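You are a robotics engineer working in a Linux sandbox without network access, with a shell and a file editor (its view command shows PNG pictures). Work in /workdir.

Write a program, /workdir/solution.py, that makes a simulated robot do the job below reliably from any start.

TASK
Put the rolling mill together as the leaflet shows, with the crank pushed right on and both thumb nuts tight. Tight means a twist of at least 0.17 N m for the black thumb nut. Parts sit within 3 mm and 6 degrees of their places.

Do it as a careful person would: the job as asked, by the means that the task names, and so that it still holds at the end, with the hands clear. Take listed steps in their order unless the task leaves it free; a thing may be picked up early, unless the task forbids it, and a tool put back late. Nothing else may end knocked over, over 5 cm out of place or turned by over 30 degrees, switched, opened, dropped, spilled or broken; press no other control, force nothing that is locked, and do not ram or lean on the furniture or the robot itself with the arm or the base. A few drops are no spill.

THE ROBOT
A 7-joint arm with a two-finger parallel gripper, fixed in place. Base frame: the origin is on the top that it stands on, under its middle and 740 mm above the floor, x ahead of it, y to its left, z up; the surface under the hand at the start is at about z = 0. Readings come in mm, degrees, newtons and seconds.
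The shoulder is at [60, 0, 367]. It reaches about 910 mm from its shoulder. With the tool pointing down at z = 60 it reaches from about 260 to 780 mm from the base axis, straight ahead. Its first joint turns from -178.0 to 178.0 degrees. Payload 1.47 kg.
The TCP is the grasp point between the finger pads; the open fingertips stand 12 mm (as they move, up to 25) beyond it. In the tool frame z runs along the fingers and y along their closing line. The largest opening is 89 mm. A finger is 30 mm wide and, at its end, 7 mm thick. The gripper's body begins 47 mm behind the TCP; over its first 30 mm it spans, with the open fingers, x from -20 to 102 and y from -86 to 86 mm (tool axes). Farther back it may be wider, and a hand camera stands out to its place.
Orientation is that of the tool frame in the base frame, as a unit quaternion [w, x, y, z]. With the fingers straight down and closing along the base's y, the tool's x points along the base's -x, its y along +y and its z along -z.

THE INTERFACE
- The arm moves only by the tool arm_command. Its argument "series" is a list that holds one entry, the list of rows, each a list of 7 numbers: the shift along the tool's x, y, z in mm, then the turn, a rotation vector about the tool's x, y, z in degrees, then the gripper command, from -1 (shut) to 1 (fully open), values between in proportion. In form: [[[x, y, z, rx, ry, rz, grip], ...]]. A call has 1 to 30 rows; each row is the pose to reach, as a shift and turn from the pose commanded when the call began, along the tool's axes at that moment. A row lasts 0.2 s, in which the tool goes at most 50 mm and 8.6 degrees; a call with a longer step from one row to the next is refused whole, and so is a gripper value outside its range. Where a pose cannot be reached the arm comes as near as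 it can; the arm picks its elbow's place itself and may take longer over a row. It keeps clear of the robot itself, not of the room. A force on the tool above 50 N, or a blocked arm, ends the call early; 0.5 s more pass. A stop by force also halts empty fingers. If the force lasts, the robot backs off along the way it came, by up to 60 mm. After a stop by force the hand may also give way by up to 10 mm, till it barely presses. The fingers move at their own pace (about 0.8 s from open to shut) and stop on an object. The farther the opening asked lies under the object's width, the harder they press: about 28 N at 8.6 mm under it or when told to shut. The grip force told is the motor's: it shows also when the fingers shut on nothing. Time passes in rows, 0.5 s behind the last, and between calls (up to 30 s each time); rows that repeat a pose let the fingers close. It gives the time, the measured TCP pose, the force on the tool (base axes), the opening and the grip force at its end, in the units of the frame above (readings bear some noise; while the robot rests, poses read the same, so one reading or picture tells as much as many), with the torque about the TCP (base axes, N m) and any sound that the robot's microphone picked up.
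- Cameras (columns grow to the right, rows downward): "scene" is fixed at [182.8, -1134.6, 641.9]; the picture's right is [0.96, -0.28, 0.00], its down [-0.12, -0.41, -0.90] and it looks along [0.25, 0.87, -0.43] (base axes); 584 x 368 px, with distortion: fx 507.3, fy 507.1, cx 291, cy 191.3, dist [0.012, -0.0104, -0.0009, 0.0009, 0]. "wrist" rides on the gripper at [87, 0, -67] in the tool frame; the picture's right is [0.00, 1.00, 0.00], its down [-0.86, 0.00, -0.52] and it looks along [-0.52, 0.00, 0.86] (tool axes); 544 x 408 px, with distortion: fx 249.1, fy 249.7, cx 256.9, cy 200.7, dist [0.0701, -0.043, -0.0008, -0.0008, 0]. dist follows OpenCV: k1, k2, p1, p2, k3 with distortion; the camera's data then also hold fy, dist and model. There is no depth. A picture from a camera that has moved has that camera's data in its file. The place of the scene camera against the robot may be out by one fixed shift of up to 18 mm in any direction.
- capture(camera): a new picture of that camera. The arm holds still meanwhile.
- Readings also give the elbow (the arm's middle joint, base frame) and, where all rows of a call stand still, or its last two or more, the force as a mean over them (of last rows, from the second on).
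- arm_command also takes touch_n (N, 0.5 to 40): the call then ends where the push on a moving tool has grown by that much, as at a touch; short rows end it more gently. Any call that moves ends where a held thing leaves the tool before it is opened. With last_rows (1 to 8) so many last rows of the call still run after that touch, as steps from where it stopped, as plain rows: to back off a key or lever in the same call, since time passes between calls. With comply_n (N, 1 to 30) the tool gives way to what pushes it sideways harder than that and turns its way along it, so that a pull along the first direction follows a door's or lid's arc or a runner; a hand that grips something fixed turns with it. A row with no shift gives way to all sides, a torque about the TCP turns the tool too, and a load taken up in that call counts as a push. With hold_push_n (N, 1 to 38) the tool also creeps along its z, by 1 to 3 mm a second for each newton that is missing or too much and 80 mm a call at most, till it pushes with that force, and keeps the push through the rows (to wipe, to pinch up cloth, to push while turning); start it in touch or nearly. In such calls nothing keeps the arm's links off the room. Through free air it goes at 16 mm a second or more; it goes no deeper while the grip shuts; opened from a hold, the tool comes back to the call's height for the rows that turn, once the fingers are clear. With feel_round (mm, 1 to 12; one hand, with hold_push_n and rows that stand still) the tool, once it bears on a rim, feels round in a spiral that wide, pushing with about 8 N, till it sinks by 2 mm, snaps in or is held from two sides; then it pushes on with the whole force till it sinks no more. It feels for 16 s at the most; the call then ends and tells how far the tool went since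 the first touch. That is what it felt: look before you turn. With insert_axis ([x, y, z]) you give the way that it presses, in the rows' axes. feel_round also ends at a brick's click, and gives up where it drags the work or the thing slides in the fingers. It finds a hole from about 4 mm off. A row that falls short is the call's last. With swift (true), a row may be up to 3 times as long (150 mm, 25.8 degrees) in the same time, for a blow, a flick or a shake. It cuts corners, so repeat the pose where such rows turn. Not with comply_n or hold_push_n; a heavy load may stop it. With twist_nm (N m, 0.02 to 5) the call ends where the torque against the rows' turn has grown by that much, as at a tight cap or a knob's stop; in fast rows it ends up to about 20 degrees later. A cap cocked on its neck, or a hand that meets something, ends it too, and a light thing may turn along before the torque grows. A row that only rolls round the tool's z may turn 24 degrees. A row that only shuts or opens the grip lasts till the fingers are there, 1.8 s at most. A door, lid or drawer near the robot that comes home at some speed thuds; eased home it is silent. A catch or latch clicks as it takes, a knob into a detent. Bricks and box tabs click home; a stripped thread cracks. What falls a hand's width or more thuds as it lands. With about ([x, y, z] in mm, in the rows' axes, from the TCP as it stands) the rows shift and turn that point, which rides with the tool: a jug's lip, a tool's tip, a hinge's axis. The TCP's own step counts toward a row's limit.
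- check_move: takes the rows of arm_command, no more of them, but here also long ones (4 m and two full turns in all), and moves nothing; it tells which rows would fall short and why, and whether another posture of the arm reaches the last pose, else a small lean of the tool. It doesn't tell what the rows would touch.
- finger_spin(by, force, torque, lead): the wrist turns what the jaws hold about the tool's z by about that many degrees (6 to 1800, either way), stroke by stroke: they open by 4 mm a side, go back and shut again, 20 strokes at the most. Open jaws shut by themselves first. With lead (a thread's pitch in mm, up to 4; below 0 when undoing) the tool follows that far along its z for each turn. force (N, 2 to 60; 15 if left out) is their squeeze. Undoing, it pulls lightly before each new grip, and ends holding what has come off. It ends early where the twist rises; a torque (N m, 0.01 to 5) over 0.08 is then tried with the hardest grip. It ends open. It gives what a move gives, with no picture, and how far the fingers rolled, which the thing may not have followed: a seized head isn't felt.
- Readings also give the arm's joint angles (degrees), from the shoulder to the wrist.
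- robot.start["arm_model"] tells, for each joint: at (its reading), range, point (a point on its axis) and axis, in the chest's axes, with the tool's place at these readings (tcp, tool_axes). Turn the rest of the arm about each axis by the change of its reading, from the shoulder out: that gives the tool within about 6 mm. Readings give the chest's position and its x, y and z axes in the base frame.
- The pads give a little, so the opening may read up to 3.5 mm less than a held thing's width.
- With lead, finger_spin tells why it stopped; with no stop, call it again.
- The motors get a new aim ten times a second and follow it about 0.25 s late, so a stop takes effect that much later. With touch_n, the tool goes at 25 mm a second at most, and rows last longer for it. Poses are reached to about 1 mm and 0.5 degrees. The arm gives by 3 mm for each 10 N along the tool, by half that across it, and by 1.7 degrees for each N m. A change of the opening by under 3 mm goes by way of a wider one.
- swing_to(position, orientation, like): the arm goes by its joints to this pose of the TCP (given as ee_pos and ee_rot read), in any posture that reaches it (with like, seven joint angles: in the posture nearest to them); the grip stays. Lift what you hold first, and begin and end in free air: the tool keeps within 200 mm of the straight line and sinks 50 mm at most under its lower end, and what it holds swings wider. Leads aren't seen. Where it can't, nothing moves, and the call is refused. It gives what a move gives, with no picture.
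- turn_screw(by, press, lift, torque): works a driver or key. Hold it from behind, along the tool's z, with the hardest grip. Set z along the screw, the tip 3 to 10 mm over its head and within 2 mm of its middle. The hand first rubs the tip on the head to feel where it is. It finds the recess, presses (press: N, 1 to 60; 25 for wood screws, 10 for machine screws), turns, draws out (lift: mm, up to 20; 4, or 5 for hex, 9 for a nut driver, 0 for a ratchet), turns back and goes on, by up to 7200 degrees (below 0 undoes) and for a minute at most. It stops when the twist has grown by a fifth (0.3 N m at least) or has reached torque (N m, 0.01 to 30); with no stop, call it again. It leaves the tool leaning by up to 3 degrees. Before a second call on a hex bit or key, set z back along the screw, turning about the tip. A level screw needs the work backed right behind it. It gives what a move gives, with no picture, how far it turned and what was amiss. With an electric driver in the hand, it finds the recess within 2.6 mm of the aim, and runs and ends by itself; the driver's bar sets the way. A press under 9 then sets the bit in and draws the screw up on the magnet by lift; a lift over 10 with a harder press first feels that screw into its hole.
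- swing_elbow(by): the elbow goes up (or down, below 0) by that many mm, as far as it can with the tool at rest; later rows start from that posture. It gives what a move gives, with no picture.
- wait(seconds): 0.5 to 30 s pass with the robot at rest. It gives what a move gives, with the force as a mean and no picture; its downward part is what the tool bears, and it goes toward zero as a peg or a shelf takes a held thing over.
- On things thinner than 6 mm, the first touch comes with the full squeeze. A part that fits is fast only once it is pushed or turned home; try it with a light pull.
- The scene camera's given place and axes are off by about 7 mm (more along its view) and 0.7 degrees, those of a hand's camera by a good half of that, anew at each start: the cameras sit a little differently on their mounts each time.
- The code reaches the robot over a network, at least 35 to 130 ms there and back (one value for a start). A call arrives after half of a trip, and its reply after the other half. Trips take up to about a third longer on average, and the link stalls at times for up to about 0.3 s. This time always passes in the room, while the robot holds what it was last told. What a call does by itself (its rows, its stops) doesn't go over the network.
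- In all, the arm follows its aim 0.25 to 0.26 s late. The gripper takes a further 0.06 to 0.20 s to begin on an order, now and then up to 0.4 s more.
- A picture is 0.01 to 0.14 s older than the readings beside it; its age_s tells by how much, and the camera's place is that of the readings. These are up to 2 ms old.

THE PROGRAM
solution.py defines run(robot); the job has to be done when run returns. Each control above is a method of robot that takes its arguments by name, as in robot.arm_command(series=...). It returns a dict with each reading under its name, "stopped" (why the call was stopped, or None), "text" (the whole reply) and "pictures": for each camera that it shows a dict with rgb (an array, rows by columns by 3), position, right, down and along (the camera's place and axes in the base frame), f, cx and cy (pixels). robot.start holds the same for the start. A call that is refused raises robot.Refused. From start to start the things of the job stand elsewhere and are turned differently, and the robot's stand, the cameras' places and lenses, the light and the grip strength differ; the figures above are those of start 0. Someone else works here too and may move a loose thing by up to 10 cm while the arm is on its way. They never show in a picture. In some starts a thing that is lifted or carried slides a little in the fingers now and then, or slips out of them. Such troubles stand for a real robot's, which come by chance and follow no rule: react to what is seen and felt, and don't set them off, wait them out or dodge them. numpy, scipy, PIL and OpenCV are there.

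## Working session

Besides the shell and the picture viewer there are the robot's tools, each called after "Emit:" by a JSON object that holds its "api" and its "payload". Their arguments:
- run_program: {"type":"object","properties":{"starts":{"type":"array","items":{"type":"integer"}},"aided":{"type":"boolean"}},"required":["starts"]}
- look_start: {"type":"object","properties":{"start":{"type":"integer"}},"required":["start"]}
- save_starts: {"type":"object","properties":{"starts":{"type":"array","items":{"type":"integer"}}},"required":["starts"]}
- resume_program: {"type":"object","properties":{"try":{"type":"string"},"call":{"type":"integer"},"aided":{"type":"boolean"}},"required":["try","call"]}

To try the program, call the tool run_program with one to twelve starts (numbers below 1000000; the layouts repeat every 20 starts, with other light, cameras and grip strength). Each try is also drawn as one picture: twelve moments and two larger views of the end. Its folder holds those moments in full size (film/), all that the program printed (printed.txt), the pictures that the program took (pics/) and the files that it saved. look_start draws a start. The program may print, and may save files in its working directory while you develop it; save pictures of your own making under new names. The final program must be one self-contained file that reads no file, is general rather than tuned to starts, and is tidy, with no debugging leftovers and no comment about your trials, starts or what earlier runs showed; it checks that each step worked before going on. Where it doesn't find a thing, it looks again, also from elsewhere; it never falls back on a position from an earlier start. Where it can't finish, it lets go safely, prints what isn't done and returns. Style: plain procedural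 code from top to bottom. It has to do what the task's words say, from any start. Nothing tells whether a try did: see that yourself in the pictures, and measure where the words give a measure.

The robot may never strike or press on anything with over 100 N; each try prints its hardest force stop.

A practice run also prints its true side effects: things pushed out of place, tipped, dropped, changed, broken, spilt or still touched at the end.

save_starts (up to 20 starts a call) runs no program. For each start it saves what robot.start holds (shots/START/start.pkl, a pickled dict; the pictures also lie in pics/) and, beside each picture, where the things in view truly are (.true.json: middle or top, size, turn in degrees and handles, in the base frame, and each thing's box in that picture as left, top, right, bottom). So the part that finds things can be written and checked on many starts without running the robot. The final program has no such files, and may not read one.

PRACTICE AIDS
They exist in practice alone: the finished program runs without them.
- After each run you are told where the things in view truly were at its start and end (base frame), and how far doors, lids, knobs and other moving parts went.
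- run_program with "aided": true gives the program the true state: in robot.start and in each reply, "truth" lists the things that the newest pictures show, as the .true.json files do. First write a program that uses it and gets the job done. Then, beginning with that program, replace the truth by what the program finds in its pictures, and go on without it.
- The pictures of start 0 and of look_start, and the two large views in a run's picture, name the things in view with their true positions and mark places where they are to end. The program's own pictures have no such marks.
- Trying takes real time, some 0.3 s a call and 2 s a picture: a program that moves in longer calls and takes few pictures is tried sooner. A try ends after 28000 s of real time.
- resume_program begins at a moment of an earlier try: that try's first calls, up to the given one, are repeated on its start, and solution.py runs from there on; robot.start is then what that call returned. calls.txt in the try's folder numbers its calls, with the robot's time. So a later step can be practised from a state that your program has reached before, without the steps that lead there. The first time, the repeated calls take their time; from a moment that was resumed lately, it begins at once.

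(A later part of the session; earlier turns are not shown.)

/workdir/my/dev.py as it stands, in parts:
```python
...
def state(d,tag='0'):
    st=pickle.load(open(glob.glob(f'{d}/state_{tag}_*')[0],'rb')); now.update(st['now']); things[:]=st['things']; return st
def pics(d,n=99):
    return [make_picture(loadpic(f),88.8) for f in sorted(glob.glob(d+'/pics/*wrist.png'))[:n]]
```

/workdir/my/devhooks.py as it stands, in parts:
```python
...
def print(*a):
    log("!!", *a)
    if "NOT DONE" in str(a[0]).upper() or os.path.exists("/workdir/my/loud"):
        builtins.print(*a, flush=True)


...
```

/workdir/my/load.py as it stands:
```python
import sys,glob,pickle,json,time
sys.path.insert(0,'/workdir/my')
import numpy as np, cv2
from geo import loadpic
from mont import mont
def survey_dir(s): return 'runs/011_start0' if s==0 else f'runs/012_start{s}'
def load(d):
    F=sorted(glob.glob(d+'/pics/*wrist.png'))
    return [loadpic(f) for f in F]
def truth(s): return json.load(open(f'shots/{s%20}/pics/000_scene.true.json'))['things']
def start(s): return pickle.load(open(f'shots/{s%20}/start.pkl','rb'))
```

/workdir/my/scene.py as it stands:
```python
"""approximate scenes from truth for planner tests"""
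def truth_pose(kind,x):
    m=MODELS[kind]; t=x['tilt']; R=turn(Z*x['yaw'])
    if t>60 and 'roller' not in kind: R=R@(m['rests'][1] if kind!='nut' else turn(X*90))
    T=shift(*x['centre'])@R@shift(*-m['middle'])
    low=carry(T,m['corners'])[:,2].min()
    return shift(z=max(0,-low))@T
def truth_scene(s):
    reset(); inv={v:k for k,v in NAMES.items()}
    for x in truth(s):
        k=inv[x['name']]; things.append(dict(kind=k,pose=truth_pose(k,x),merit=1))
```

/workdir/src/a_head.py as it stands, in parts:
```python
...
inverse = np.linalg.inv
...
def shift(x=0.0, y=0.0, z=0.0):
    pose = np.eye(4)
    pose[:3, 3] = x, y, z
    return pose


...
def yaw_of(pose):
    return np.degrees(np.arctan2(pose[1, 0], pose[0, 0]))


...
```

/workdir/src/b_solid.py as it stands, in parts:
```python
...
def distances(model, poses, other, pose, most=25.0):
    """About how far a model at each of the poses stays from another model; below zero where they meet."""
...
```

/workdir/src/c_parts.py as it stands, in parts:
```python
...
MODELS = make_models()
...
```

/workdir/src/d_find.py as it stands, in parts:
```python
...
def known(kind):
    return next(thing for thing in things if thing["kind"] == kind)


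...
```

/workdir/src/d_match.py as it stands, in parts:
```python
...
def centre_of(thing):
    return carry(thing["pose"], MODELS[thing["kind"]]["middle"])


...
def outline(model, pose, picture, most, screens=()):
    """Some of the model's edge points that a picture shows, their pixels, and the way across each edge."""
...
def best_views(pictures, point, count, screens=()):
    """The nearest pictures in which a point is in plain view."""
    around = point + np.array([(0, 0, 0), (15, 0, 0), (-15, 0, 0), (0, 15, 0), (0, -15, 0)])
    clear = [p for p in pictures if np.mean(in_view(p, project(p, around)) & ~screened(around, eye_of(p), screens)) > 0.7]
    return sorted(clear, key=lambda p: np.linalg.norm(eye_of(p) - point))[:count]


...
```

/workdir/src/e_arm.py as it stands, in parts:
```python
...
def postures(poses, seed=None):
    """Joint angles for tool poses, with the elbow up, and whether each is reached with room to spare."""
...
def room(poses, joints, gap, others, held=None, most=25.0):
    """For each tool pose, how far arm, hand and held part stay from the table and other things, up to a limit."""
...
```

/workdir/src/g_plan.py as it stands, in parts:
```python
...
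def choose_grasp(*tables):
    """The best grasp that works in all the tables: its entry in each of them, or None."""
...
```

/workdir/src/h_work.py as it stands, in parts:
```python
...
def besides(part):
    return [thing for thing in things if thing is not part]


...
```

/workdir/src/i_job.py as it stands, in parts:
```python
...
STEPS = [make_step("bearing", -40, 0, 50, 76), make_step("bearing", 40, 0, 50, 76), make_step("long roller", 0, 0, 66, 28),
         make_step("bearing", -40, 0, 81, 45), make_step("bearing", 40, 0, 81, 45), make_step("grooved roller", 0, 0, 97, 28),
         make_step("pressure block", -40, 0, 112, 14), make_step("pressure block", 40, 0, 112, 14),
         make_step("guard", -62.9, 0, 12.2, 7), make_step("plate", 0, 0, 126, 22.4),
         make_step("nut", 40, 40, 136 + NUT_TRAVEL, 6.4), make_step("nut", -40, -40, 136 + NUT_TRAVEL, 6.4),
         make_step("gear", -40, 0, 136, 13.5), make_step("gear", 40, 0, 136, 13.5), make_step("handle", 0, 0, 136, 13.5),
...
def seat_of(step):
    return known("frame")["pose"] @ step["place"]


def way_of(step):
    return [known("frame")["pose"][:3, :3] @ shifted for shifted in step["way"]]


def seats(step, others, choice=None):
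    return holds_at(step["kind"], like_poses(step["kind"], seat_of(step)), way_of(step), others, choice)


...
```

```bash
cd /workdir && cat my/dev.py; cat my/devhooks.py; ls runs/029_start74/*.pkl | head -30; sed -n 1,200p src/c_parts.py
```

```text
exec(open('my/load.py').read())
for f in('a_head','b_solid','c_parts','d_sight','d_match'): exec(open(f'src/{f}.py').read())
now['shoulder']=np.array([60,0,367.])
def overlay(kind,T,p,sc=3,pad=12,gam=.7,screens=()):
    pts,uv,_,_=outline(MODELS[kind],T,p,400,screens)
    if len(uv)==0: return np.zeros((9,9,3),np.uint8)
    a=np.maximum(uv.min(0)-pad,0).astype(int); b=(uv.max(0)+pad).astype(int)
    im=p['rgb'][a[1]:b[1],a[0]:b[0],::-1]
    if sc>20: sc=sc/max(im.shape)
    im=cv2.resize(((im/255.)**gam*255).astype(np.uint8),None,fx=sc,fy=sc,interpolation=cv2.INTER_CUBIC)
    for q in (uv-a+.5)*sc-.5: cv2.circle(im,(int(round(q[0])),int(round(q[1]))),1,(0,255,0),-1)
    return im
def calibrated(s):
    now['mount']=np.eye(4)
    P=[make_picture(p,88.8) for p in load(survey_dir(s))]; now['white']=white_of(P)
    tr=[x for x in truth(s) if 'frame' in x['name']][0]
    T=shift(*tr['centre'][:2])@turn(Z*tr['yaw'])@shift(14.6)
    refine('frame',T,best_views(P,np.array(tr['centre']),8),np.array([.1,.1,0,0,0,1.]),(4,3,2.5,1.5,1),calibrate=True)
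    return P
def ortho(P,T,xr,yr,z,sc,n=3,grid=20):
    loc=np.stack(np.meshgrid(np.arange(xr[0],xr[1],1/sc),np.arange(yr[1],yr[0],-1/sc),[z*1.]),-1)[:,:,0]; W=carry(T,loc)
    acc=0;cnt=0
    for p in P:
        uv=project(p,W); w=in_view(p,uv)*(300/np.linalg.norm(W-eye_of(p),axis=2))**n
        acc=acc+sample(p['rgb'],uv,cv2.INTER_CUBIC)*w[...,None];cnt=cnt+w
    im=(acc/(cnt[...,None]+1e-12))[...,::-1].astype(np.uint8); g=im.copy()
    for u in range(int(np.ceil(xr[0]/grid))*grid,xr[1],grid):
        x=int((u-xr[0])*sc); cv2.line(g,(x,0),(x,9999),(0,255,0),1); [cv2.putText(i,str(u),(x+1,10),0,.33,(255,255,255),1) for i in(im,g)]
    for v in range(int(np.ceil(yr[0]/grid))*grid,yr[1],grid):
        y=int((yr[1]-v)*sc); cv2.line(g,(0,y),(9999,y),(0,255,0),1); [cv2.putText(i,str(v),(1,y-1),0,.33,(255,255,255),1) for i in(im,g)]
    return cv2.addWeighted(im,.75,g,.25,0)
exec(open('src/d_find.py').read())
def log(*a): print('   ',*a)
NAMES={'frame':'rolling mill frame','plate':'mill top plate','guard':'yellow gear guard','gear':'brass adjusting gear','handle':'red adjusting handle','long roller':'long shaft roller','grooved roller':'grooved roller','crank':'rolling mill crank','bearing':'bronze bearing block','pressure block':'steel pressure block','nut':'black thumb nut'}
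def report(found,tr,allofthem=False):
    used=set(); line=[]
    for t in found:
        c=centre_of(t); d,i=min((np.linalg.norm(c-x['centre']),i) for i,x in enumerate(tr)); x=tr[i]
        tilt=angle_between(t['pose'][:3,2],Z)
        ok=d<8 and x['name']==NAMES[t['kind']]
        if ok: used.add(i)
        if ok and not t.get('spare') and d<3 and not allofthem: line.append(f"{t['kind'][:4]} {t['merit']:.2f}/{d:.1f}"); continue
        if t['merit']>.3 or ok or not t.get('spare'): print(f"   {'ok ' if ok else 'BAD'} {'spare' if t.get('spare') else ''} {t['kind']} {c.round()} m={t['merit']:.2f} e={t['edges']:.2f} p={t['paint']:.2f} c={t.get('coarse',0):.2f} tilt {tilt:.0f} | {x['name']} d={d:.1f} tilt {x['tilt']}")
    print('   '+' '.join(line))
    for i,x in enumerate(tr):
        if i not in used and 'frame' not in x['name']: print('   MISSED',x['name'],x['centre'],x['tilt'])
for f in open("my/pieces").read().split()[6:]: exec(open(f).read())
exec(open('my/mock.py').read())
STANDING=things[0]
def reset(): things[:]=[STANDING]
exec(open("my/scene.py").read())
def state(d,tag='0'):
    st=pickle.load(open(glob.glob(f'{d}/state_{tag}_*')[0],'rb')); now.update(st['now']); things[:]=st['things']; return st
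def pics(d,n=99):
    return [make_picture(loadpic(f),88.8) for f in sorted(glob.glob(d+'/pics/*wrist.png'))[:n]]


# dev hooks
import os, sys, pickle, time, builtins


def log(*a):
    with open("log.txt", "a") as f:
        builtins.print(*a, file=f)


def print(*a):
    log("!!", *a)
    if "NOT DONE" in str(a[0]).upper() or os.path.exists("/workdir/my/loud"):
        builtins.print(*a, flush=True)


class Counted:
    def __init__(s, robot, calls):
        s.robot, s.calls, s.Refused, s.start = robot, calls, robot.Refused, robot.start
        s.cmd = None

    def __getattr__(s, name):
        def call(**k):
            s.calls += 1
            r = getattr(s.robot, name)(**k)
            if "clock" in r:
                now["clock"], now["text"] = r["clock"], r["text"]
            extra = ""
            if "ee_pos" in r:
                w, x, y, z = r["ee_rot"]
                T = shift(*r["ee_pos"]); T[:3, :3] = Rotation.from_quat([x, y, z, w]).as_matrix()
                if name == "arm_command" and not r["stopped"] and s.cmd is not None and set(k) <= {"series", "touch_n"}:
                    row = k["series"][0][-1]
                    s.cmd = s.cmd @ shift(*row[:3]) @ turn(np.array(row[3:6]))
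                    extra = f"ERR {(T - s.cmd)[:3, 3].round(2).tolist()} {turn_of(T @ inverse(s.cmd)).round(2).tolist()} "
                else:
                    s.cmd = T
            with open("trace.txt", "a") as f:
                f.write(extra)
                f.write(f"{s.calls} {name} { {a: b for a, b in k.items() if a != 'series'} } rows={len(k['series'][0]) if 'series' in k else 0} | " + r["text"].replace("\n", " | ")[:700] + "\n")
            return r
        return call


def slim(x):
    if isinstance(x, dict):
        return {k: slim(v) for k, v in x.items() if k not in ("shades", "grain", "paints", "robot", "tools", "guesses")}
    return [slim(v) for v in x] if isinstance(x, list) else x


def lean(t):
    return {k: v for k, v in t.items() if k != "views"}


def note(tag, picture):
    pickle.dump(dict(tag=tag, picture=slim(picture), things=[lean(t) for t in things], tool=now["tool"], gap=now["gap"], mount=now["mount"], white=now["white"],
                     held=now["held"] and lean(now["held"])), open(f"note_{now['robot'].calls:04d}_{tag}.pkl", "wb"))


def save(tag):
    pickle.dump(dict(now=slim(now), things=slim(things), calls=now["robot"].calls, tag=tag, doubts=slim(doubts), awkward=awkward), open(f"state_{tag}_{now['robot'].calls}.pkl", "wb"))


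def dev_begin(robot):
    if os.path.exists("/workdir/my/resume.txt"):
        state = pickle.load(open(open("/workdir/my/resume.txt").read().strip(), "rb"))
        now.update(state["now"], robot=Counted(robot, state["calls"]))
        things[:] = state["things"]
        reading(robot.start)
        now.setdefault("retreat", []); known("frame").setdefault("seated", True); known("frame").setdefault("sure", True)
        for t in things: t.setdefault("sure", False)
        doubts[:] = state.get("doubts", []); awkward[:] = state.get("awkward", []); now.setdefault("thuds", 0)
        now["aim"] = now["tool"]
        return state["tag"]
    begin(Counted(robot, 0))
    now["clock"] = 0
runs/029_start74/note_0037_before.pkl
runs/029_start74/note_0041_closed.pkl
runs/029_start74/note_0046_hover.pkl
runs/029_start74/note_0051_after.pkl
runs/029_start74/note_0055_before.pkl
runs/029_start74/note_0059_closed.pkl
runs/029_start74/note_0064_hover.pkl
runs/029_start74/note_0069_after.pkl
runs/029_start74/note_0074_before.pkl
runs/029_start74/note_0080_examine.pkl
runs/029_start74/note_0080_examine2.pkl
runs/029_start74/note_0084_before.pkl
runs/029_start74/note_0088_closed.pkl
runs/029_start74/note_0093_hover.pkl
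runs/029_start74/note_0098_after.pkl
runs/029_start74/note_0104_examine.pkl
runs/029_start74/note_0104_examine2.pkl
runs/029_start74/note_0108_before.pkl
runs/029_start74/note_0112_closed.pkl
runs/029_start74/note_0118_hover.pkl
runs/029_start74/note_0123_after.pkl
runs/029_start74/note_0129_examine.pkl
runs/029_start74/note_0129_examine2.pkl
runs/029_start74/note_0132_before.pkl
runs/029_start74/note_0136_closed.pkl
runs/029_start74/note_0140_aside.pkl
runs/029_start74/note_0148_before.pkl
runs/029_start74/note_0152_closed.pkl
runs/029_start74/note_0157_hover.pkl
runs/029_start74/note_0162_after.pkl


# ------------------------------------------------------------------- parts

BOTH = (1, -1)
FULL_OPENING = 89.0
STAND_OFF = 77
LENS_ON_TOOL = shift(86.5, 0, -68) @ turn(Y * -31.1) @ turn(Z * 90)


def frame_solids():
    solids = [box(-86.5, 57.3, -61.3, 61.3, 0, 12.2), box(-77.2, -73.7, -23, 23, 12.2, 19), box(-53, -49.5, -23, 23, 12.2, 19)]
    for a in BOTH:
        solids += [box(32 * a, 47.8 * a, -13.7, 13.7, 12.2, 50), box(-32, 32, 40.8 * a, 49.8 * a, 12.2, 38.7),
                   box(-77.2, -49.5, 23 * a, 26.5 * a, 12.2, 19)]
        for b in BOTH:
            post = [oblong(32 * a, 47.8 * a, 13.7 * b, 49.8 * b, z) for z in (12.2, 122.1)]
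            top = 148.4 if a == b else 134.6
            solids += [loft(post + [oblong(33.9 * a, 45.9 * a, 15.6 * b, 49.8 * b, 126)]),
                       rod("z", 40 * a, 40 * b, [(126, 2.65), (top, 2.65)], 12)]
    return solids


def flanges(height):
    return [box(8.95 * a, 11.85 * a, 12.9 * b, 16.8 * b, 0, height) for a in BOTH for b in BOTH]


def bearing_solids():
    cheeks = [loft([oblong(-11.85, 11.85, inner * b, 12.9 * b, z) for inner, z in ((6.55, 0), (6.55, 27.3), (8.95, 31))])
              for b in BOTH]
    return [box(-11.85, 11.85, -6.55, 6.55, 0, 9.4)] + cheeks + flanges(31)


def roller_solids(end, lands):
    return [rod("x", 0, 0, [(-64, 16), (-54, 16)]), rod("x", 0, 0, [(-54, 5.9), (end, 5.9)], 12)] + [
        rod("x", 0, 0, [(a, 14.9), (b, 14.9)]) for a, b in lands]


def make_models():
    """Each kind of thing with its paint, the ways it may lie, and the turn about z that leaves it alike."""
    on_x, on_y, over = [turn(Y * 90 * a) for a in BOTH], [turn(X * 90 * a) for a in BOTH], turn(X * 180)
    stand = [box(-140, 140, -130, 220, 70, 100), rod("z", 0, 0, [(0, 125), (70, 125)], 12), rod("z", 60, 0, [(100, 64), (420, 64)], 12),
             rod("z", -100, 165, [(100, 40), (700, 40)], 12)]
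    easel = loft([oblong(-210, 210, 0, 193, 0), oblong(-210, 210, 0, 193, 4), oblong(-210, 210, 150, 156, 270)])
    cradles = [box(35.5 * a, 44.5 * a, y + 6.5 * b, y + 13.5 * b, 8, 30) for a in BOTH for b in BOTH for y in (35, 100)]
    rests = [box(-120, -5, y - 4, y + 4, 8, 16) for y in (40, 100)] + [rod("z", x, y, [(8, 9), (16, 9)], 12)
                                                                       for x, y in ((85, -75), (0, -40), (-85, -40))]
    rests += [box(29, 41, 56, 84, 8, 80), rod("x", 70, 66.6, [(41, 5), (67, 5)], 12), rod("z", 85, -75, [(16, 3), (24, 3)], 12)]
    lands = [(-27, -20.5), (-14.5, -9.8), (-5.2, 0.1), (3.2, 7.3), (9.8, 27)]
    guard = [box(-9.25, -6.95, -22, 22, 0, 108), box(-6.95, 9.25, -19.7, 19.7, 105.7, 107.85)]
    guard += [box(-6.95, 9.25, 19.7 * b, 22 * b, 0, 108) for b in BOTH]
    plate = [box(-29, 29, -18, 18, 0, 10)] + [box(29 * a, 51 * a, -51, 51, 0, 10) for a in BOTH]
    plate += [rod("z", x, 0, [(10, 3.9), (23.5, 3.9)], 12) for x in (-40, 0, 40)]
    plate_holes = [rod("z", 40 * a, 40 * b, [(0, 3.5), (10, 3.5)], 12) for a in BOTH for b in BOTH]
    tee = [rod("x", 0, 46.1, [(-27.9, 6), (27.9, 6)], 16), rod("z", 0, 0, [(10, 7.2), (42, 7.2)], 12)]
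    crank = [rod("x", 0, 0, [(-12.35, 11), (12.35, 11)]), box(-5.5, 1.5, -5.4, 5.4, -47, -9),
             rod("x", 0, -39.7, [(1.5, 6.9), (36.5, 6.9)], 12)]
    bores = [rod("x", 0, 0, [(0, 6.3), (12.35 * a, 6.3)], 12) for a in BOTH]
    nut = [rod("z", 0, 0, [(5.5, 12.2), (15, 12.2)]), rod("z", 0, 0, [(0, 5.5), (5.5, 5.5)], 12)]
    return {
        "frame": make_model(frame_solids(), spacing=3, paint="blue", painted=15),
        "stand": make_model(stand, spacing=5),
        "leaflet": make_model([loft([oblong(-210, 210, 0, 4, 4), oblong(-210, 210, 150, 154, 268)])], spacing=6),
        "easel": make_model([easel], spacing=6),
        "roller tray": make_model([box(-130, 130, -145, 145, 0, 8)] + cradles, [box(-123, 123, -138, 138, 0, 8)], spacing=4),
        "gear tray": make_model([box(-135, 135, -145, 145, 0, 8)] + rests, [box(-128, 128, -138, 138, 0, 8)], spacing=4),
        "plate": make_model(plate, plate_holes, spacing=2, paint="blue", painted=3, period=180, falls=[turn(X * 165), on_x[0]]),
        "guard": make_model(guard, spacing=2, paint="yellow", painted=4, falls=on_x + on_y + [over]),
        "gear": make_model([rod("z", 0, 0, [(0, 24), (10, 24)], 36)], [rod("z", 0, 0, [(0, 4.3), (10, 4.3)], 12)],
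                           cog(24, 22.6, 25.5), paint="yellow", period=15),
        "handle": make_model(tee + [rod("z", 0, 0, [(0, 16), (10, 16)])], (), tee + cog(16, 14.6, 17.5),
                             paint="red", period=180, falls=[turn(X * 103)]),
        "long roller": make_model(roller_solids(80, [(-27, 27)]), paint="dark"),
        "long shaft": make_model([rod("x", 0, 0, [(56, 5.9), (80, 5.9)], 12)]),
        "grooved roller": make_model(roller_solids(52, lands), paint="dark"),
        "crank": make_model(crank, bores, paint="dark", falls=[turn(X * 96 * a) for a in BOTH] + [turn(Y * -80)]),
        "bearing": make_model(bearing_solids(), paint="bronze", painted=3, period=180, falls=[on_x[0], on_y[0], over]),
        "pressure block": make_model([box(-11.85, 11.85, -12.9, 12.9, 0, 12)] + flanges(12), paint="dark", period=180,
                                     falls=[on_x[0], on_y[0]]),
        "nut": make_model(nut, [rod("z", 0, 0, [(5, 3), (15, 3)], 12)], paint="dark", period=0,
                          falls=[turn(Y * 50), on_x[0], over]),
    }


MODELS = make_models()


def fingertip(gap):
    """How far the fingertips stand beyond the TCP."""
    return np.sqrt(55 ** 2 - (gap / 2 - 9) ** 2) - 30


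def finger_solids(gap):
    tip, side = fingertip(gap), gap / 2
    solids = []
    for b in BOTH:
        solids += [loft([oblong(-15, 15, side * b, (side + thick) * b, tip - back) for thick, back in ((7, 0), (13, 17), (13, 38))]),
                   loft([oblong(-17, 17, side * b, (side + 14) * b, tip - 38), oblong(-19, 19, side * b, (0.75 * side + 54) * b, tip - 61),
                         oblong(-19, 19, 0, 60 * b, -100)])]
    return solids


PALM = [loft([oblong(-20, 20, -50, 50, -47), oblong(-34, 34, -50, 50, -110)]), box(58, 103, -23, 23, -115, -56),
        box(-56, -30, -22, 22, -118, -68), box(-40, 62, -42, 42, -190, -108)]


@functools.cache
def hand_model(gap):
    return make_model(finger_solids(gap) + PALM, spacing=1.6)
```

View /workdir/runs/029_start74/film.png

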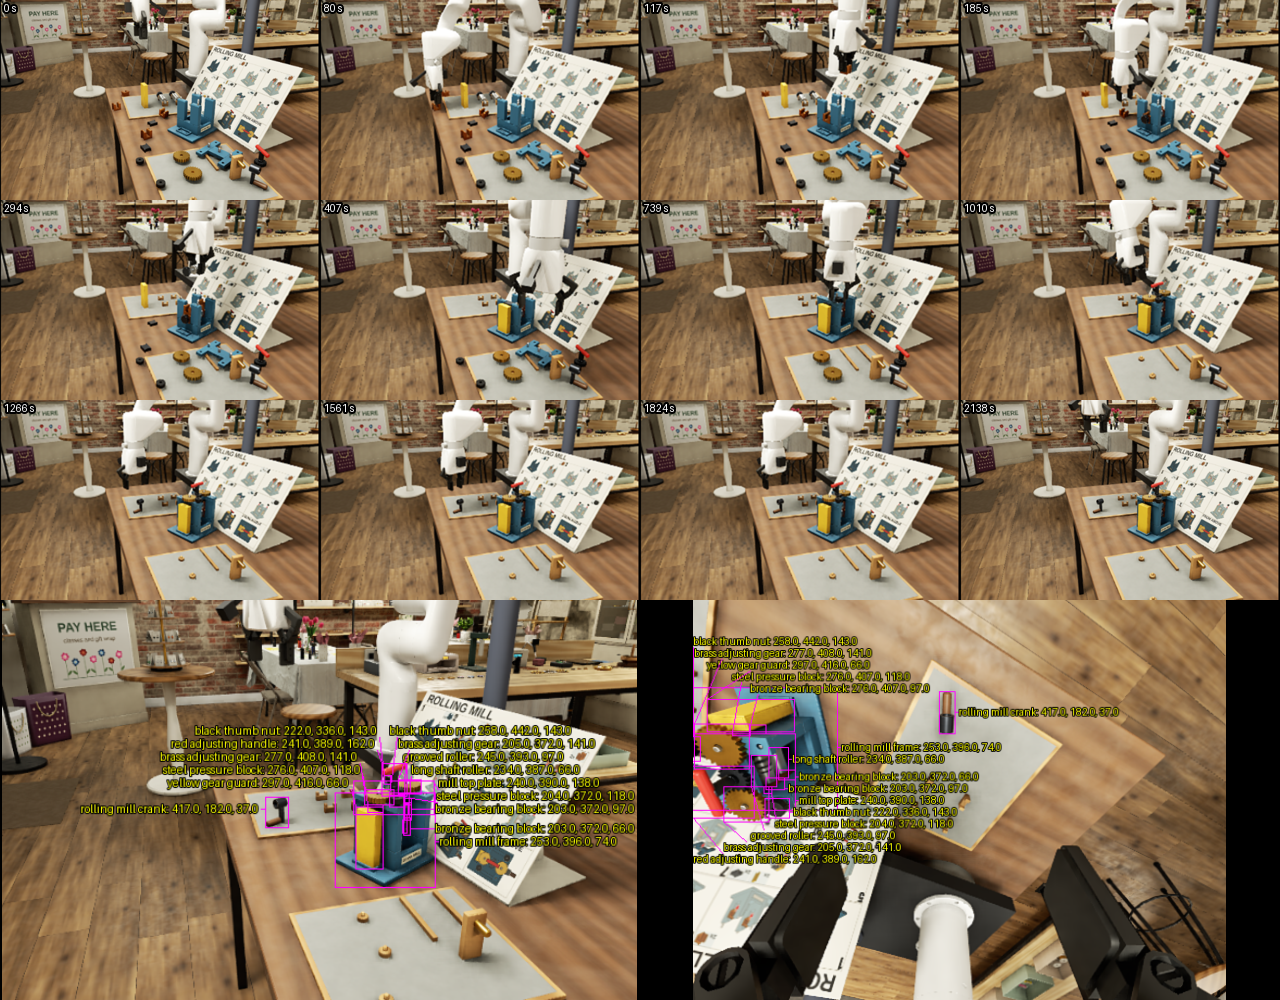

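```bash
cd /workdir && export OMP_NUM_THREADS=1 OPENBLAS_NUM_THREADS=1 && cat > my/y1.py <<'E'
exec(open('my/dev.py').read())
st=state('runs/029_start74','end')
for t in things: print(t['kind'],centre_of(t).round(),round(yaw_of(t['pose'])),t.get('merit'))
step=STEPS[-1]; crank=known('crank'); others=besides(crank)
seat=seat_of(step)
for s in [(0,0,0)]+way_of(step):
    P=shift(*s)@seat
    print(np.round(s),[(t['kind'],round(float(distances(MODELS['crank'],P[None],MODELS[t['kind']],t['pose'],60)[0]),1)) for t in others if t['kind'] in('easel','stand','roller tray','frame')])
print('easel in frame', (inverse(known('frame')['pose'])@known('easel')['pose']).round(1))
tab=seats(step,others)
print(np.isfinite(tab['guesses']).sum(), tab['guesses'].shape)
h=choose_grasp(tab); print(h and h[0]['cost'], len(tab['tried']), tab['sifted'].sum())
rows,cols=np.nonzero(np.isfinite(tab['guesses']))
T=tab['tools'][rows,cols]; W=tab['choice']['widths'][rows]
for w in set(W):
    r=room(T[W==w],None,w,others,most=10); print(w,(r>1.2).sum(),len(r))
    idx=np.nonzero(W==w)[0][r>1.2]
    ok=idx[postures(T[idx])[1]] if len(idx) else []
    print(' reached',len(ok))
    for i in ok[:400:8]:
        tool=T[i]; drawn=[shift(*s)@tool for s in [(0,0,0),*way_of(step)]]; j,re=postures(drawn)
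        print('  ',(inverse(seat)@tool)[:3,2].round(2),(inverse(seat)@tool)[:3,0].round(2),re, room(drawn,j,w,others,most=20).round(1), room(drawn,None,w,others,most=20).round(1))
E
python3 my/y1.py
```

```text
stand [  0.  45. 350.] 0 None
frame [253. 395.  74.] -154 None
easel [ 74. 370. 135.] 102 0.5036526892863461
roller tray [317. 108.  15.] 88 0.6144988833492449
gear tray [325. 655.  40.] 90 0.5567684405686497
bearing [276. 406.  66.] 26 0.6221723644658118
bearing [204. 371.  66.] 26 0.5512059408362947
long roller [233. 385.  66.] -154 0.27295964853568144
bearing [276. 406.  97.] 26 0.6255024476827779
bearing [204. 371.  97.] 26 0.644638231340329
grooved roller [246. 392.  97.] -154 0.30792886058347857
pressure block [276. 406. 118.] 26 0.42921000807410453
pressure block [204. 371. 118.] 26 0.5378198227134303
guard [297. 416.  66.] -154 0.6592329732313368
plate [240. 389. 138.] -154 0.6805132110203767
nut [222. 335. 143.] -154 0.6610792987184004
nut [259. 442. 144.] -154 0.48859894502378565
gear [276. 406. 141.] 161 0.5936732970068415
gear [204. 371. 141.] 71 0.6125423639641104
handle [240. 389. 162.] -154 0.41887633148439074
crank [416. 180.  37.] 26 1
[0 0 0] [('stand', 60.0), ('frame', 3.0), ('easel', -16.0), ('roller tray', 60.0)]
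[-32. -16.  -0.] [('stand', 60.0), ('frame', 36.0), ('easel', -33.0), ('roller tray', 60.0)]
[-32. -16.  71.] [('stand', 60.0), ('frame', 39.0), ('easel', -11.0), ('roller tray', 60.0)]
[-32. -16. 143.] [('stand', 60.0), ('frame', 46.0), ('easel', 23.0), ('roller tray', 60.0)]
easel in frame [[ -0.2   1.    0.   63.9]
 [ -1.   -0.2   0.  -33.2]
 [ -0.    0.    1.   -0. ]
 [  0.    0.    0.    1. ]]
1347 (3140, 1)
None 0 3140
25 0 276
 reached 0
22 0 1071
 reached 0
```

```bash
cd /workdir && export OMP_NUM_THREADS=1 OPENBLAS_NUM_THREADS=1 && cat my/notes.py; cat > my/y2.py <<'E'
exec(open('my/dev.py').read())
st=state('runs/029_start74','end')
P=pics('runs/029_start74',30)
e=known('easel'); fr=known('frame')
seat=seat_of(STEPS[-1])
V=best_views(P,centre_of(dict(kind='crank',pose=seat)),6)
ims=[]
for p in V[:4]:
    im=p['rgb'][...,::-1].copy()
    for kind,T,c in(('leaflet',e['pose'],(0,255,0)),('frame',fr['pose'],(0,0,255)),('crank',seat,(255,0,255))):
        pts,uv,_,_=outline(MODELS[kind],T,p,600,())
        for q in uv: cv2.circle(im,(int(q[0]),int(q[1])),1,c,-1)
    ims.append(im)
cv2.imwrite('my/t.png',np.vstack([np.hstack(ims[:2]),np.hstack(ims[2:4])]))
E
python3 my/y2.py; sed -n 1,400p src/f_look.py
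```

```text
"""usage: notes.py rundir regex cols  -> montage of noted pictures with overlays"""
exec(open('my/dev.py').read())
import re
def notes(d,pat='.'): 
    return [(f,pickle.load(open(f,'rb'))) for f in sorted(glob.glob(d+'/note_*.pkl')) if re.search(pat,f.split('/')[-1])]
def use(n):
    now['mount']=n['mount']; now['white']=n['white']; things[:]=n['things']; return n['picture']
def draw(im,p,kind,T,col,sc,off,screens=()):
    q=dict(p,free=np.ones_like(p['free']))
    _,uv,_,_=outline(MODELS[kind],T,q,500,screens)
    for u in (uv-off+.5)*sc-.5: cv2.circle(im,(int(round(u[0])),int(round(u[1]))),1,col,-1)
if __name__=='__main__':
    ims=[]; ov=len(sys.argv)<5
    for f,n in notes(sys.argv[1],sys.argv[2]):
        p=use(n); off=np.array([117,60]); sc=400/280
        im=p['rgb'][60:340,117:397,::-1]; im=cv2.resize(((im/255.)**.75*255).astype(np.uint8),None,fx=sc,fy=sc,interpolation=cv2.INTER_CUBIC)
        if ov and n['held']: draw(im,p,n['held']['kind'],n['tool']@n['held']['grip'],(0,255,0),sc,off)
        im=np.ascontiguousarray(im[::-1,::-1]); cv2.putText(im,f.split('/')[-1][5:-4],(4,14),0,.5,(0,255,255),1); ims.append(im)
    mont(ims,'my/t.png',int(sys.argv[3]))


# ----------------------------------------------------------------- looking

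def snap():
    """A new picture. The camera's place also shows the steady offset of the tool's readings."""
    picture = make_picture(now["robot"].capture(camera="wrist")["pictures"]["wrist"], now["gap"])
    tool = picture["told"] @ inverse(LENS_ON_TOOL)
    now["bias"] = now["bias"] + 0.15 * (now["tool"] - tool)[:3, 3]
    now["tool"] = tool
    return picture


ARCS = [(370, -90, range(-72, 79, 25)), (580, 90, range(80, -71, -15))]


def sweep(radius, twist, azimuths):
    """Pictures of the table from an arc that passes above the leaflet."""
    pictures = []
    for azimuth in azimuths:
        pose = upright_tool(azimuth, radius, 322, twist)
        travel(pose, posture_at(pose))
        pictures.append(snap())
    return pictures


def look_at(target, distance, earlier=(), apart=70):
    """Take a picture of a place from near by, from another side than the earlier pictures."""
    outward, screens = azimuth_of(target), [t for t in things if np.linalg.norm(centre_of(t) - target) > 12]
    around = target + 14 * np.vstack([np.eye(3), -np.eye(3)[:2]])
    poses, costs = [], []
    for bearing, slant, far in itertools.product(range(-150, 151, 30), (31.1, 47, -28), (1, 1.35)):
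        lens = shift(*target) @ turn(Z * (outward + bearing)) @ turn(Y * (180 + slant)) @ turn(Z * -90) @ shift(z=-distance * far)
        sides = [angle_between((eye_of(p) - target)[:2], (lens[:3, 3] - target)[:2]) for p in earlier]
        poses.append(lens @ inverse(LENS_ON_TOOL))
        costs.append(differ(poses[-1], now["aim"])[1] / 40 + 6 * (far - 1) + {31.1: 0, 47: 1.5, -28: 2}[slant]
                     + max(0, apart - min(sides, default=apart)) / 8 + 2 * screened(around, lens[:3, 3], screens).sum())
    joints, reached = postures(poses)
    reached &= np.abs(joints[:, 0]) < 92
    costs = np.array(costs) + np.abs(joints[:, 6] - now["joints"][6]) / 100 + shunned(np.array(poses))
    costs += np.maximum(np.abs(joints[:, 3] - 100) - 50, 0) / 5
    gap = now["gap"] if now["held"] else FULL_OPENING
    for k in np.flatnonzero(reached)[np.argsort(costs[reached])]:
        if room(poses[k][None], joints[k][None], gap, things, now["held"])[0] > 18:
            travel(poses[k], joints[k], None if now["held"] else gap)
            return snap()
    raise Trouble("no free view")


def views_of(place, count, distance, apart):
    """Pictures of a place from several sides."""
    views = []
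    for _ in range(count):
        views.append(look_at(place, distance, views, apart))
    return views
```

View /workdir/my/t.png

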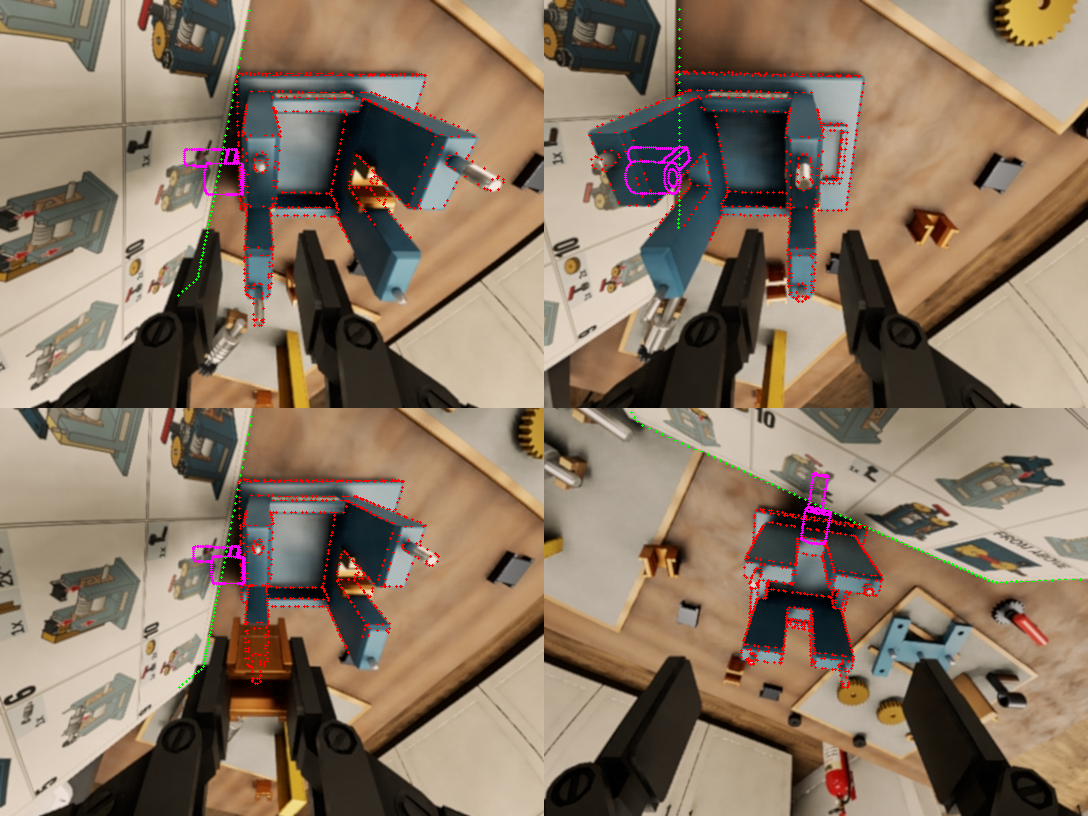

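```bash
cd /workdir && export OMP_NUM_THREADS=1 OPENBLAS_NUM_THREADS=1; cat > my/y3.py <<'E'
exec(open('my/dev.py').read())
import time
seen={}
for f in sorted(glob.glob('runs/02[2-9]_start*/state_0_*')):
    seen[int(f.split('start')[1].split('/')[0])%20]=f.split('/state')[0]
for k,d in sorted(seen.items()):
    try: state(d,'0')
    except Exception as e: print(k,e); continue
    fix=[t for t in things if t['kind'] in('stand','easel','roller tray','gear tray')]
    pose=known('frame')['pose']; step=STEPS[-1]
    poses=np.array([pose@shift(*w)@step['place'] for w in step['way']])
    cl={t['kind']:round(float(distances(MODELS['crank'],poses,MODELS[t['kind']],t['pose'],200).min())) for t in fix}
    mill=[dict(kind=s['kind'],pose=pose@s['place']) for s in STEPS[:-1]]+[known('frame')]
    t0=time.time(); h=choose_grasp(seats(step,fix+mill))
    e=known('easel')
    print(k,d[5:],pose[:2,3].round(),round(yaw_of(pose)),cl,'frame-easel',round(float(distances(MODELS['frame'],pose[None],MODELS['easel'],e['pose'],300)[0])),h and round(h[0]['cost'],1),round(time.time()-t0,1))
E
python3 my/y3.py; sed -n 1,200p src/b_solid.py
```

```text
0 028_start60 [537.  50.] 48 {'stand': 200, 'easel': 185, 'roller tray': 200, 'gear tray': 9} frame-easel 132 1.7 1.8
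1 026_start41 [425. 126.] -42 {'stand': 200, 'easel': 200, 'roller tray': 78, 'gear tray': 171} frame-easel 42 1.7 0.5
2 026_start42 [535.  66.] 48 {'stand': 200, 'easel': 137, 'roller tray': 200, 'gear tray': 12} frame-easel 86 1.7 0.4
3 029_start43 [522.  63.] 52 {'stand': 200, 'easel': 125, 'roller tray': 200, 'gear tray': 10} frame-easel 73 1.7 0.4
4 026_start44 [601.   6.] -27 {'stand': 200, 'easel': 200, 'roller tray': 166, 'gear tray': 51} frame-easel 154 2.4 0.8
5 029_start45 [525. -16.] 64 {'stand': 200, 'easel': 200, 'roller tray': 200, 'gear tray': 10} frame-easel 182 1.7 0.4
6 026_start46 [458. 134.] 50 {'stand': 200, 'easel': 113, 'roller tray': 192, 'gear tray': 39} frame-easel 64 1.7 0.4
7 026_start47 [558.  -7.] 121 {'stand': 200, 'easel': 41, 'roller tray': 115, 'gear tray': 103} frame-easel 109 2.6 1.2
8 028_start48 [395. 123.] -154 {'stand': 100, 'easel': 43, 'roller tray': 10, 'gear tray': 200} frame-easel 22 8.9 2.7
9 029_start69 [467.  82.] -94 {'stand': 200, 'easel': 136, 'roller tray': 22, 'gear tray': 141} frame-easel 23 1.7 0.4
10 029_start50 [430. 128.] -142 {'stand': 126, 'easel': 99, 'roller tray': 11, 'gear tray': 200} frame-easel 58 4.8 1.5
11 029_start51 [492.  13.] 47 {'stand': 200, 'easel': 136, 'roller tray': 200, 'gear tray': 3} frame-easel 89 1.7 0.4
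12 029_start72 [259. 427.] 84 {'stand': 200, 'easel': 134, 'roller tray': 200, 'gear tray': 3} frame-easel 57 1.7 0.4
13 028_start53 [495.  50.] 21 {'stand': 200, 'easel': 130, 'roller tray': 161, 'gear tray': 11} frame-easel 36 1.7 0.5
14 029_start74 [240. 388.] -154 {'stand': 77, 'easel': -33, 'roller tray': 76, 'gear tray': 125} frame-easel 0 None 3.8
15 028_start55 [480.  92.] -67 {'stand': 200, 'easel': 200, 'roller tray': 84, 'gear tray': 127} frame-easel 25 1.7 0.4
16 025_start36 [475. -25.] 147 {'stand': 200, 'easel': 42, 'roller tray': 68, 'gear tray': 139} frame-easel 89 2.7 0.9
18 029_start58 [563.  40.] 34 {'stand': 200, 'easel': 168, 'roller tray': 200, 'gear tray': 10} frame-easel 93 1.7 0.5
19 025_start39 [517.  37.] 59 {'stand': 200, 'easel': 138, 'roller tray': 200, 'gear tray': 11} frame-easel 104 1.7 0.5


# ------------------------------------------------------------------ solids

def loft(rings):
    """A convex solid through parallel rings of corners: its faces and edges."""
    rings = np.array(rings, float)
    n = rings.shape[1]
    middle = rings.mean((0, 1))
    following = np.roll(rings, -1, 1)
    sides = unit(np.cross(following[1:] - rings[:-1], rings[1:] - following[:-1]))
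    sides *= np.sign(np.sum(sides * (rings[:-1] - middle), -1, keepdims=True))
    cap = unit(np.cross(rings[0, 1] - rings[0, 0], rings[0, 2] - rings[0, 1]))
    cap *= np.sign(cap @ (rings[-1, 0] - middle))
    bands = np.concatenate([np.tile(-cap, (1, n, 1)), sides, np.tile(cap, (1, n, 1))])
    normals = np.vstack([-cap, cap, sides.reshape(-1, 3)])
    anchors = np.vstack([rings[0, 0], rings[-1, 0], rings[:-1].reshape(-1, 3)])
    around = np.stack([rings, following, bands[:-1], bands[1:]], 2).reshape(-1, 4, 3)
    along = np.stack([rings[:-1], rings[1:], sides, np.roll(sides, 1, 1)], 2).reshape(-1, 4, 3)
    return dict(corners=rings.reshape(-1, 3), normals=normals, offsets=np.sum(normals * anchors, 1),
                low=rings.min((0, 1)), high=rings.max((0, 1)), edges=np.vstack([around, along]),
                smooth=np.r_[np.zeros(len(around), bool), np.full(len(along), n > 8)])


def oblong(x0, x1, y0, y1, z):
    return [(x0, y0, z), (x1, y0, z), (x1, y1, z), (x0, y1, z)]


def box(x0, x1, y0, y1, z0, z1):
    return loft([oblong(x0, x1, y0, y1, z0), oblong(x0, x1, y0, y1, z1)])


def rod(axis, u, v, profile, n=24):
    """A turned solid along x or z through (u, v); the profile lists (place, radius)."""
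    a = np.arange(n) * 2 * np.pi / n
    rings = [np.c_[u + r * np.cos(a), v + r * np.sin(a), np.full(n, h)] for h, r in profile]
    return loft([ring if axis == "z" else ring[:, [2, 0, 1]] for ring in rings])


def cog(teeth, root, tip):
    """A gear wheel, 10 high: a disc, and a bar for each pair of opposite teeth."""
    pitch = 360 / teeth
    tooth = [(root, -0.4), (tip, -0.13), (tip, 0.13), (root, 0.4)]
    bars = [[[carry(turn(Z * (side + pitch * (k + 0.35 + aside))), (r, 0, z)) for side in (0, 180) for r, aside in tooth]
             for z in (0, 10)] for k in range(teeth // 2)]
    return [rod("z", 0, 0, [(0, root), (10, root)])] + [loft(bar) for bar in bars]


def depth_in(solids, points):
    """How deep points lie in a set of solids; below zero, about how far outside."""
    return np.max([np.min(s["offsets"] - points @ s["normals"].T, -1) for s in solids], 0)


def hidden(solids, points, eye):
    """Which points have one of the solids between them and the eye."""
    rays = eye - points
    near = 0.4 / np.linalg.norm(rays, axis=1)
    behind = np.zeros(len(points), bool)
    for s in solids:
        room = s["offsets"] - 0.02 - points @ s["normals"].T
        rate = rays @ s["normals"].T
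        meet = room / np.where(rate == 0, 1e-9, rate)
        enter = np.maximum(np.where(rate < 0, meet, 0).max(1), near)
        behind |= enter < np.where(rate >= 0, meet, 1).min(1)
    return behind


def make_model(solids, holes=(), shown=None, spacing=1.5, paint=None, painted=1, period=360, falls=()):
    """Solids with points along their open edges, or along those of finer solids that are shown in their stead.
    Holes give only the rim at their far end."""
    shown = shown or solids
    rims = [h["edges"][len(h["corners"]) // 2:len(h["corners"])] for h in holes]
    edges = np.vstack([s["edges"] for s in shown] + rims)
    smooth = np.concatenate([s["smooth"] for s in shown] + [np.zeros(len(r), bool) for r in rims])
    counts = np.maximum(1, np.round(np.linalg.norm(edges[:, 1] - edges[:, 0], axis=1) / spacing)).astype(int)
    index = np.repeat(np.arange(len(edges)), counts)
    share = np.concatenate([(np.arange(c) + 0.5) / c for c in counts])
    start, end, left, right = edges[index].transpose(1, 0, 2)
    points = start + (end - start) * share[:, None]
    tangents = unit(end - start)
    is_rim = index >= len(edges) - sum(map(len, rims))
    left = np.where(is_rim[:, None], right, left)
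    around = [points + 0.1 * (np.cos(a) * left + np.sin(a) * np.cross(tangents, left))
              for a in (np.arange(16) + 0.5) * np.pi / 8]
    filled = sum(depth_in(shown, ring) > 0 for ring in around)
    keep = is_rim | np.where(smooth[index], filled <= 8, (filled != 8) & (filled < 15))
    corners = np.vstack([s["corners"] for s in solids])
    middle = (corners.min(0) + corners.max(0)) / 2
    skin = np.vstack([corners, points[keep & (depth_in(solids, points) > -0.1)]])
    skin = skin[np.sort(np.unique(np.round(skin / (2.5 * spacing)), axis=0, return_index=True)[1])]
    core = np.vstack([(s["corners"] + s["corners"].mean(0)) / 2 for s in solids[:painted]])
    return dict(solids=solids, shown=shown, points=points[keep], tangents=tangents[keep], left=left[keep], right=right[keep],
                smooth=smooth[index][keep], corners=corners, skin=skin, middle=middle, half=corners.max(0) - middle,
                radius=np.linalg.norm(corners - middle, axis=1).max(), sights={}, core=core,
                paint=paint, period=period, rests=[np.eye(4), *falls])


def edges_in_sight(model, eye):
    """Indices of the edge points that are seen from an eye."""
    rays = eye - model["points"]
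    left, right = np.sum(model["left"] * rays, 1) > 0, np.sum(model["right"] * rays, 1) > 0
    facing = np.flatnonzero(np.where(model["smooth"], left != right, left | right))
    return facing[~hidden(model["shown"], model["points"][facing], eye)]


def distances(model, poses, other, pose, most=25.0):
    """About how far a model at each of the poses stays from another model; below zero where they meet."""
    least = np.full(len(poses), most)
    relative = inverse(pose) @ poses
    apart = np.abs(relative[:, :3, :3] @ model["middle"] + relative[:, :3, 3] - other["middle"]) - other["half"]
    close = np.flatnonzero(np.linalg.norm(np.maximum(apart, 0), axis=1) < model["radius"] + most)
    for part in np.array_split(close, len(close) // 40 + 1):
        for a, b, at in ((model, other, relative[part]), (other, model, inverse(relative[part]))):
            points = a["skin"] @ at[:, :3, :3].transpose(0, 2, 1) + at[:, None, :3, 3]
            for solid in b["solids"]:
                within = (points > solid["low"] - most) & (points < solid["high"] + most)
                i, j = np.nonzero(within[..., 0] & within[..., 1] & within[..., 2])
                if len(i):
                    np.minimum.at(least, part[i], -depth_in([solid], points[i, j]))
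    return least
```

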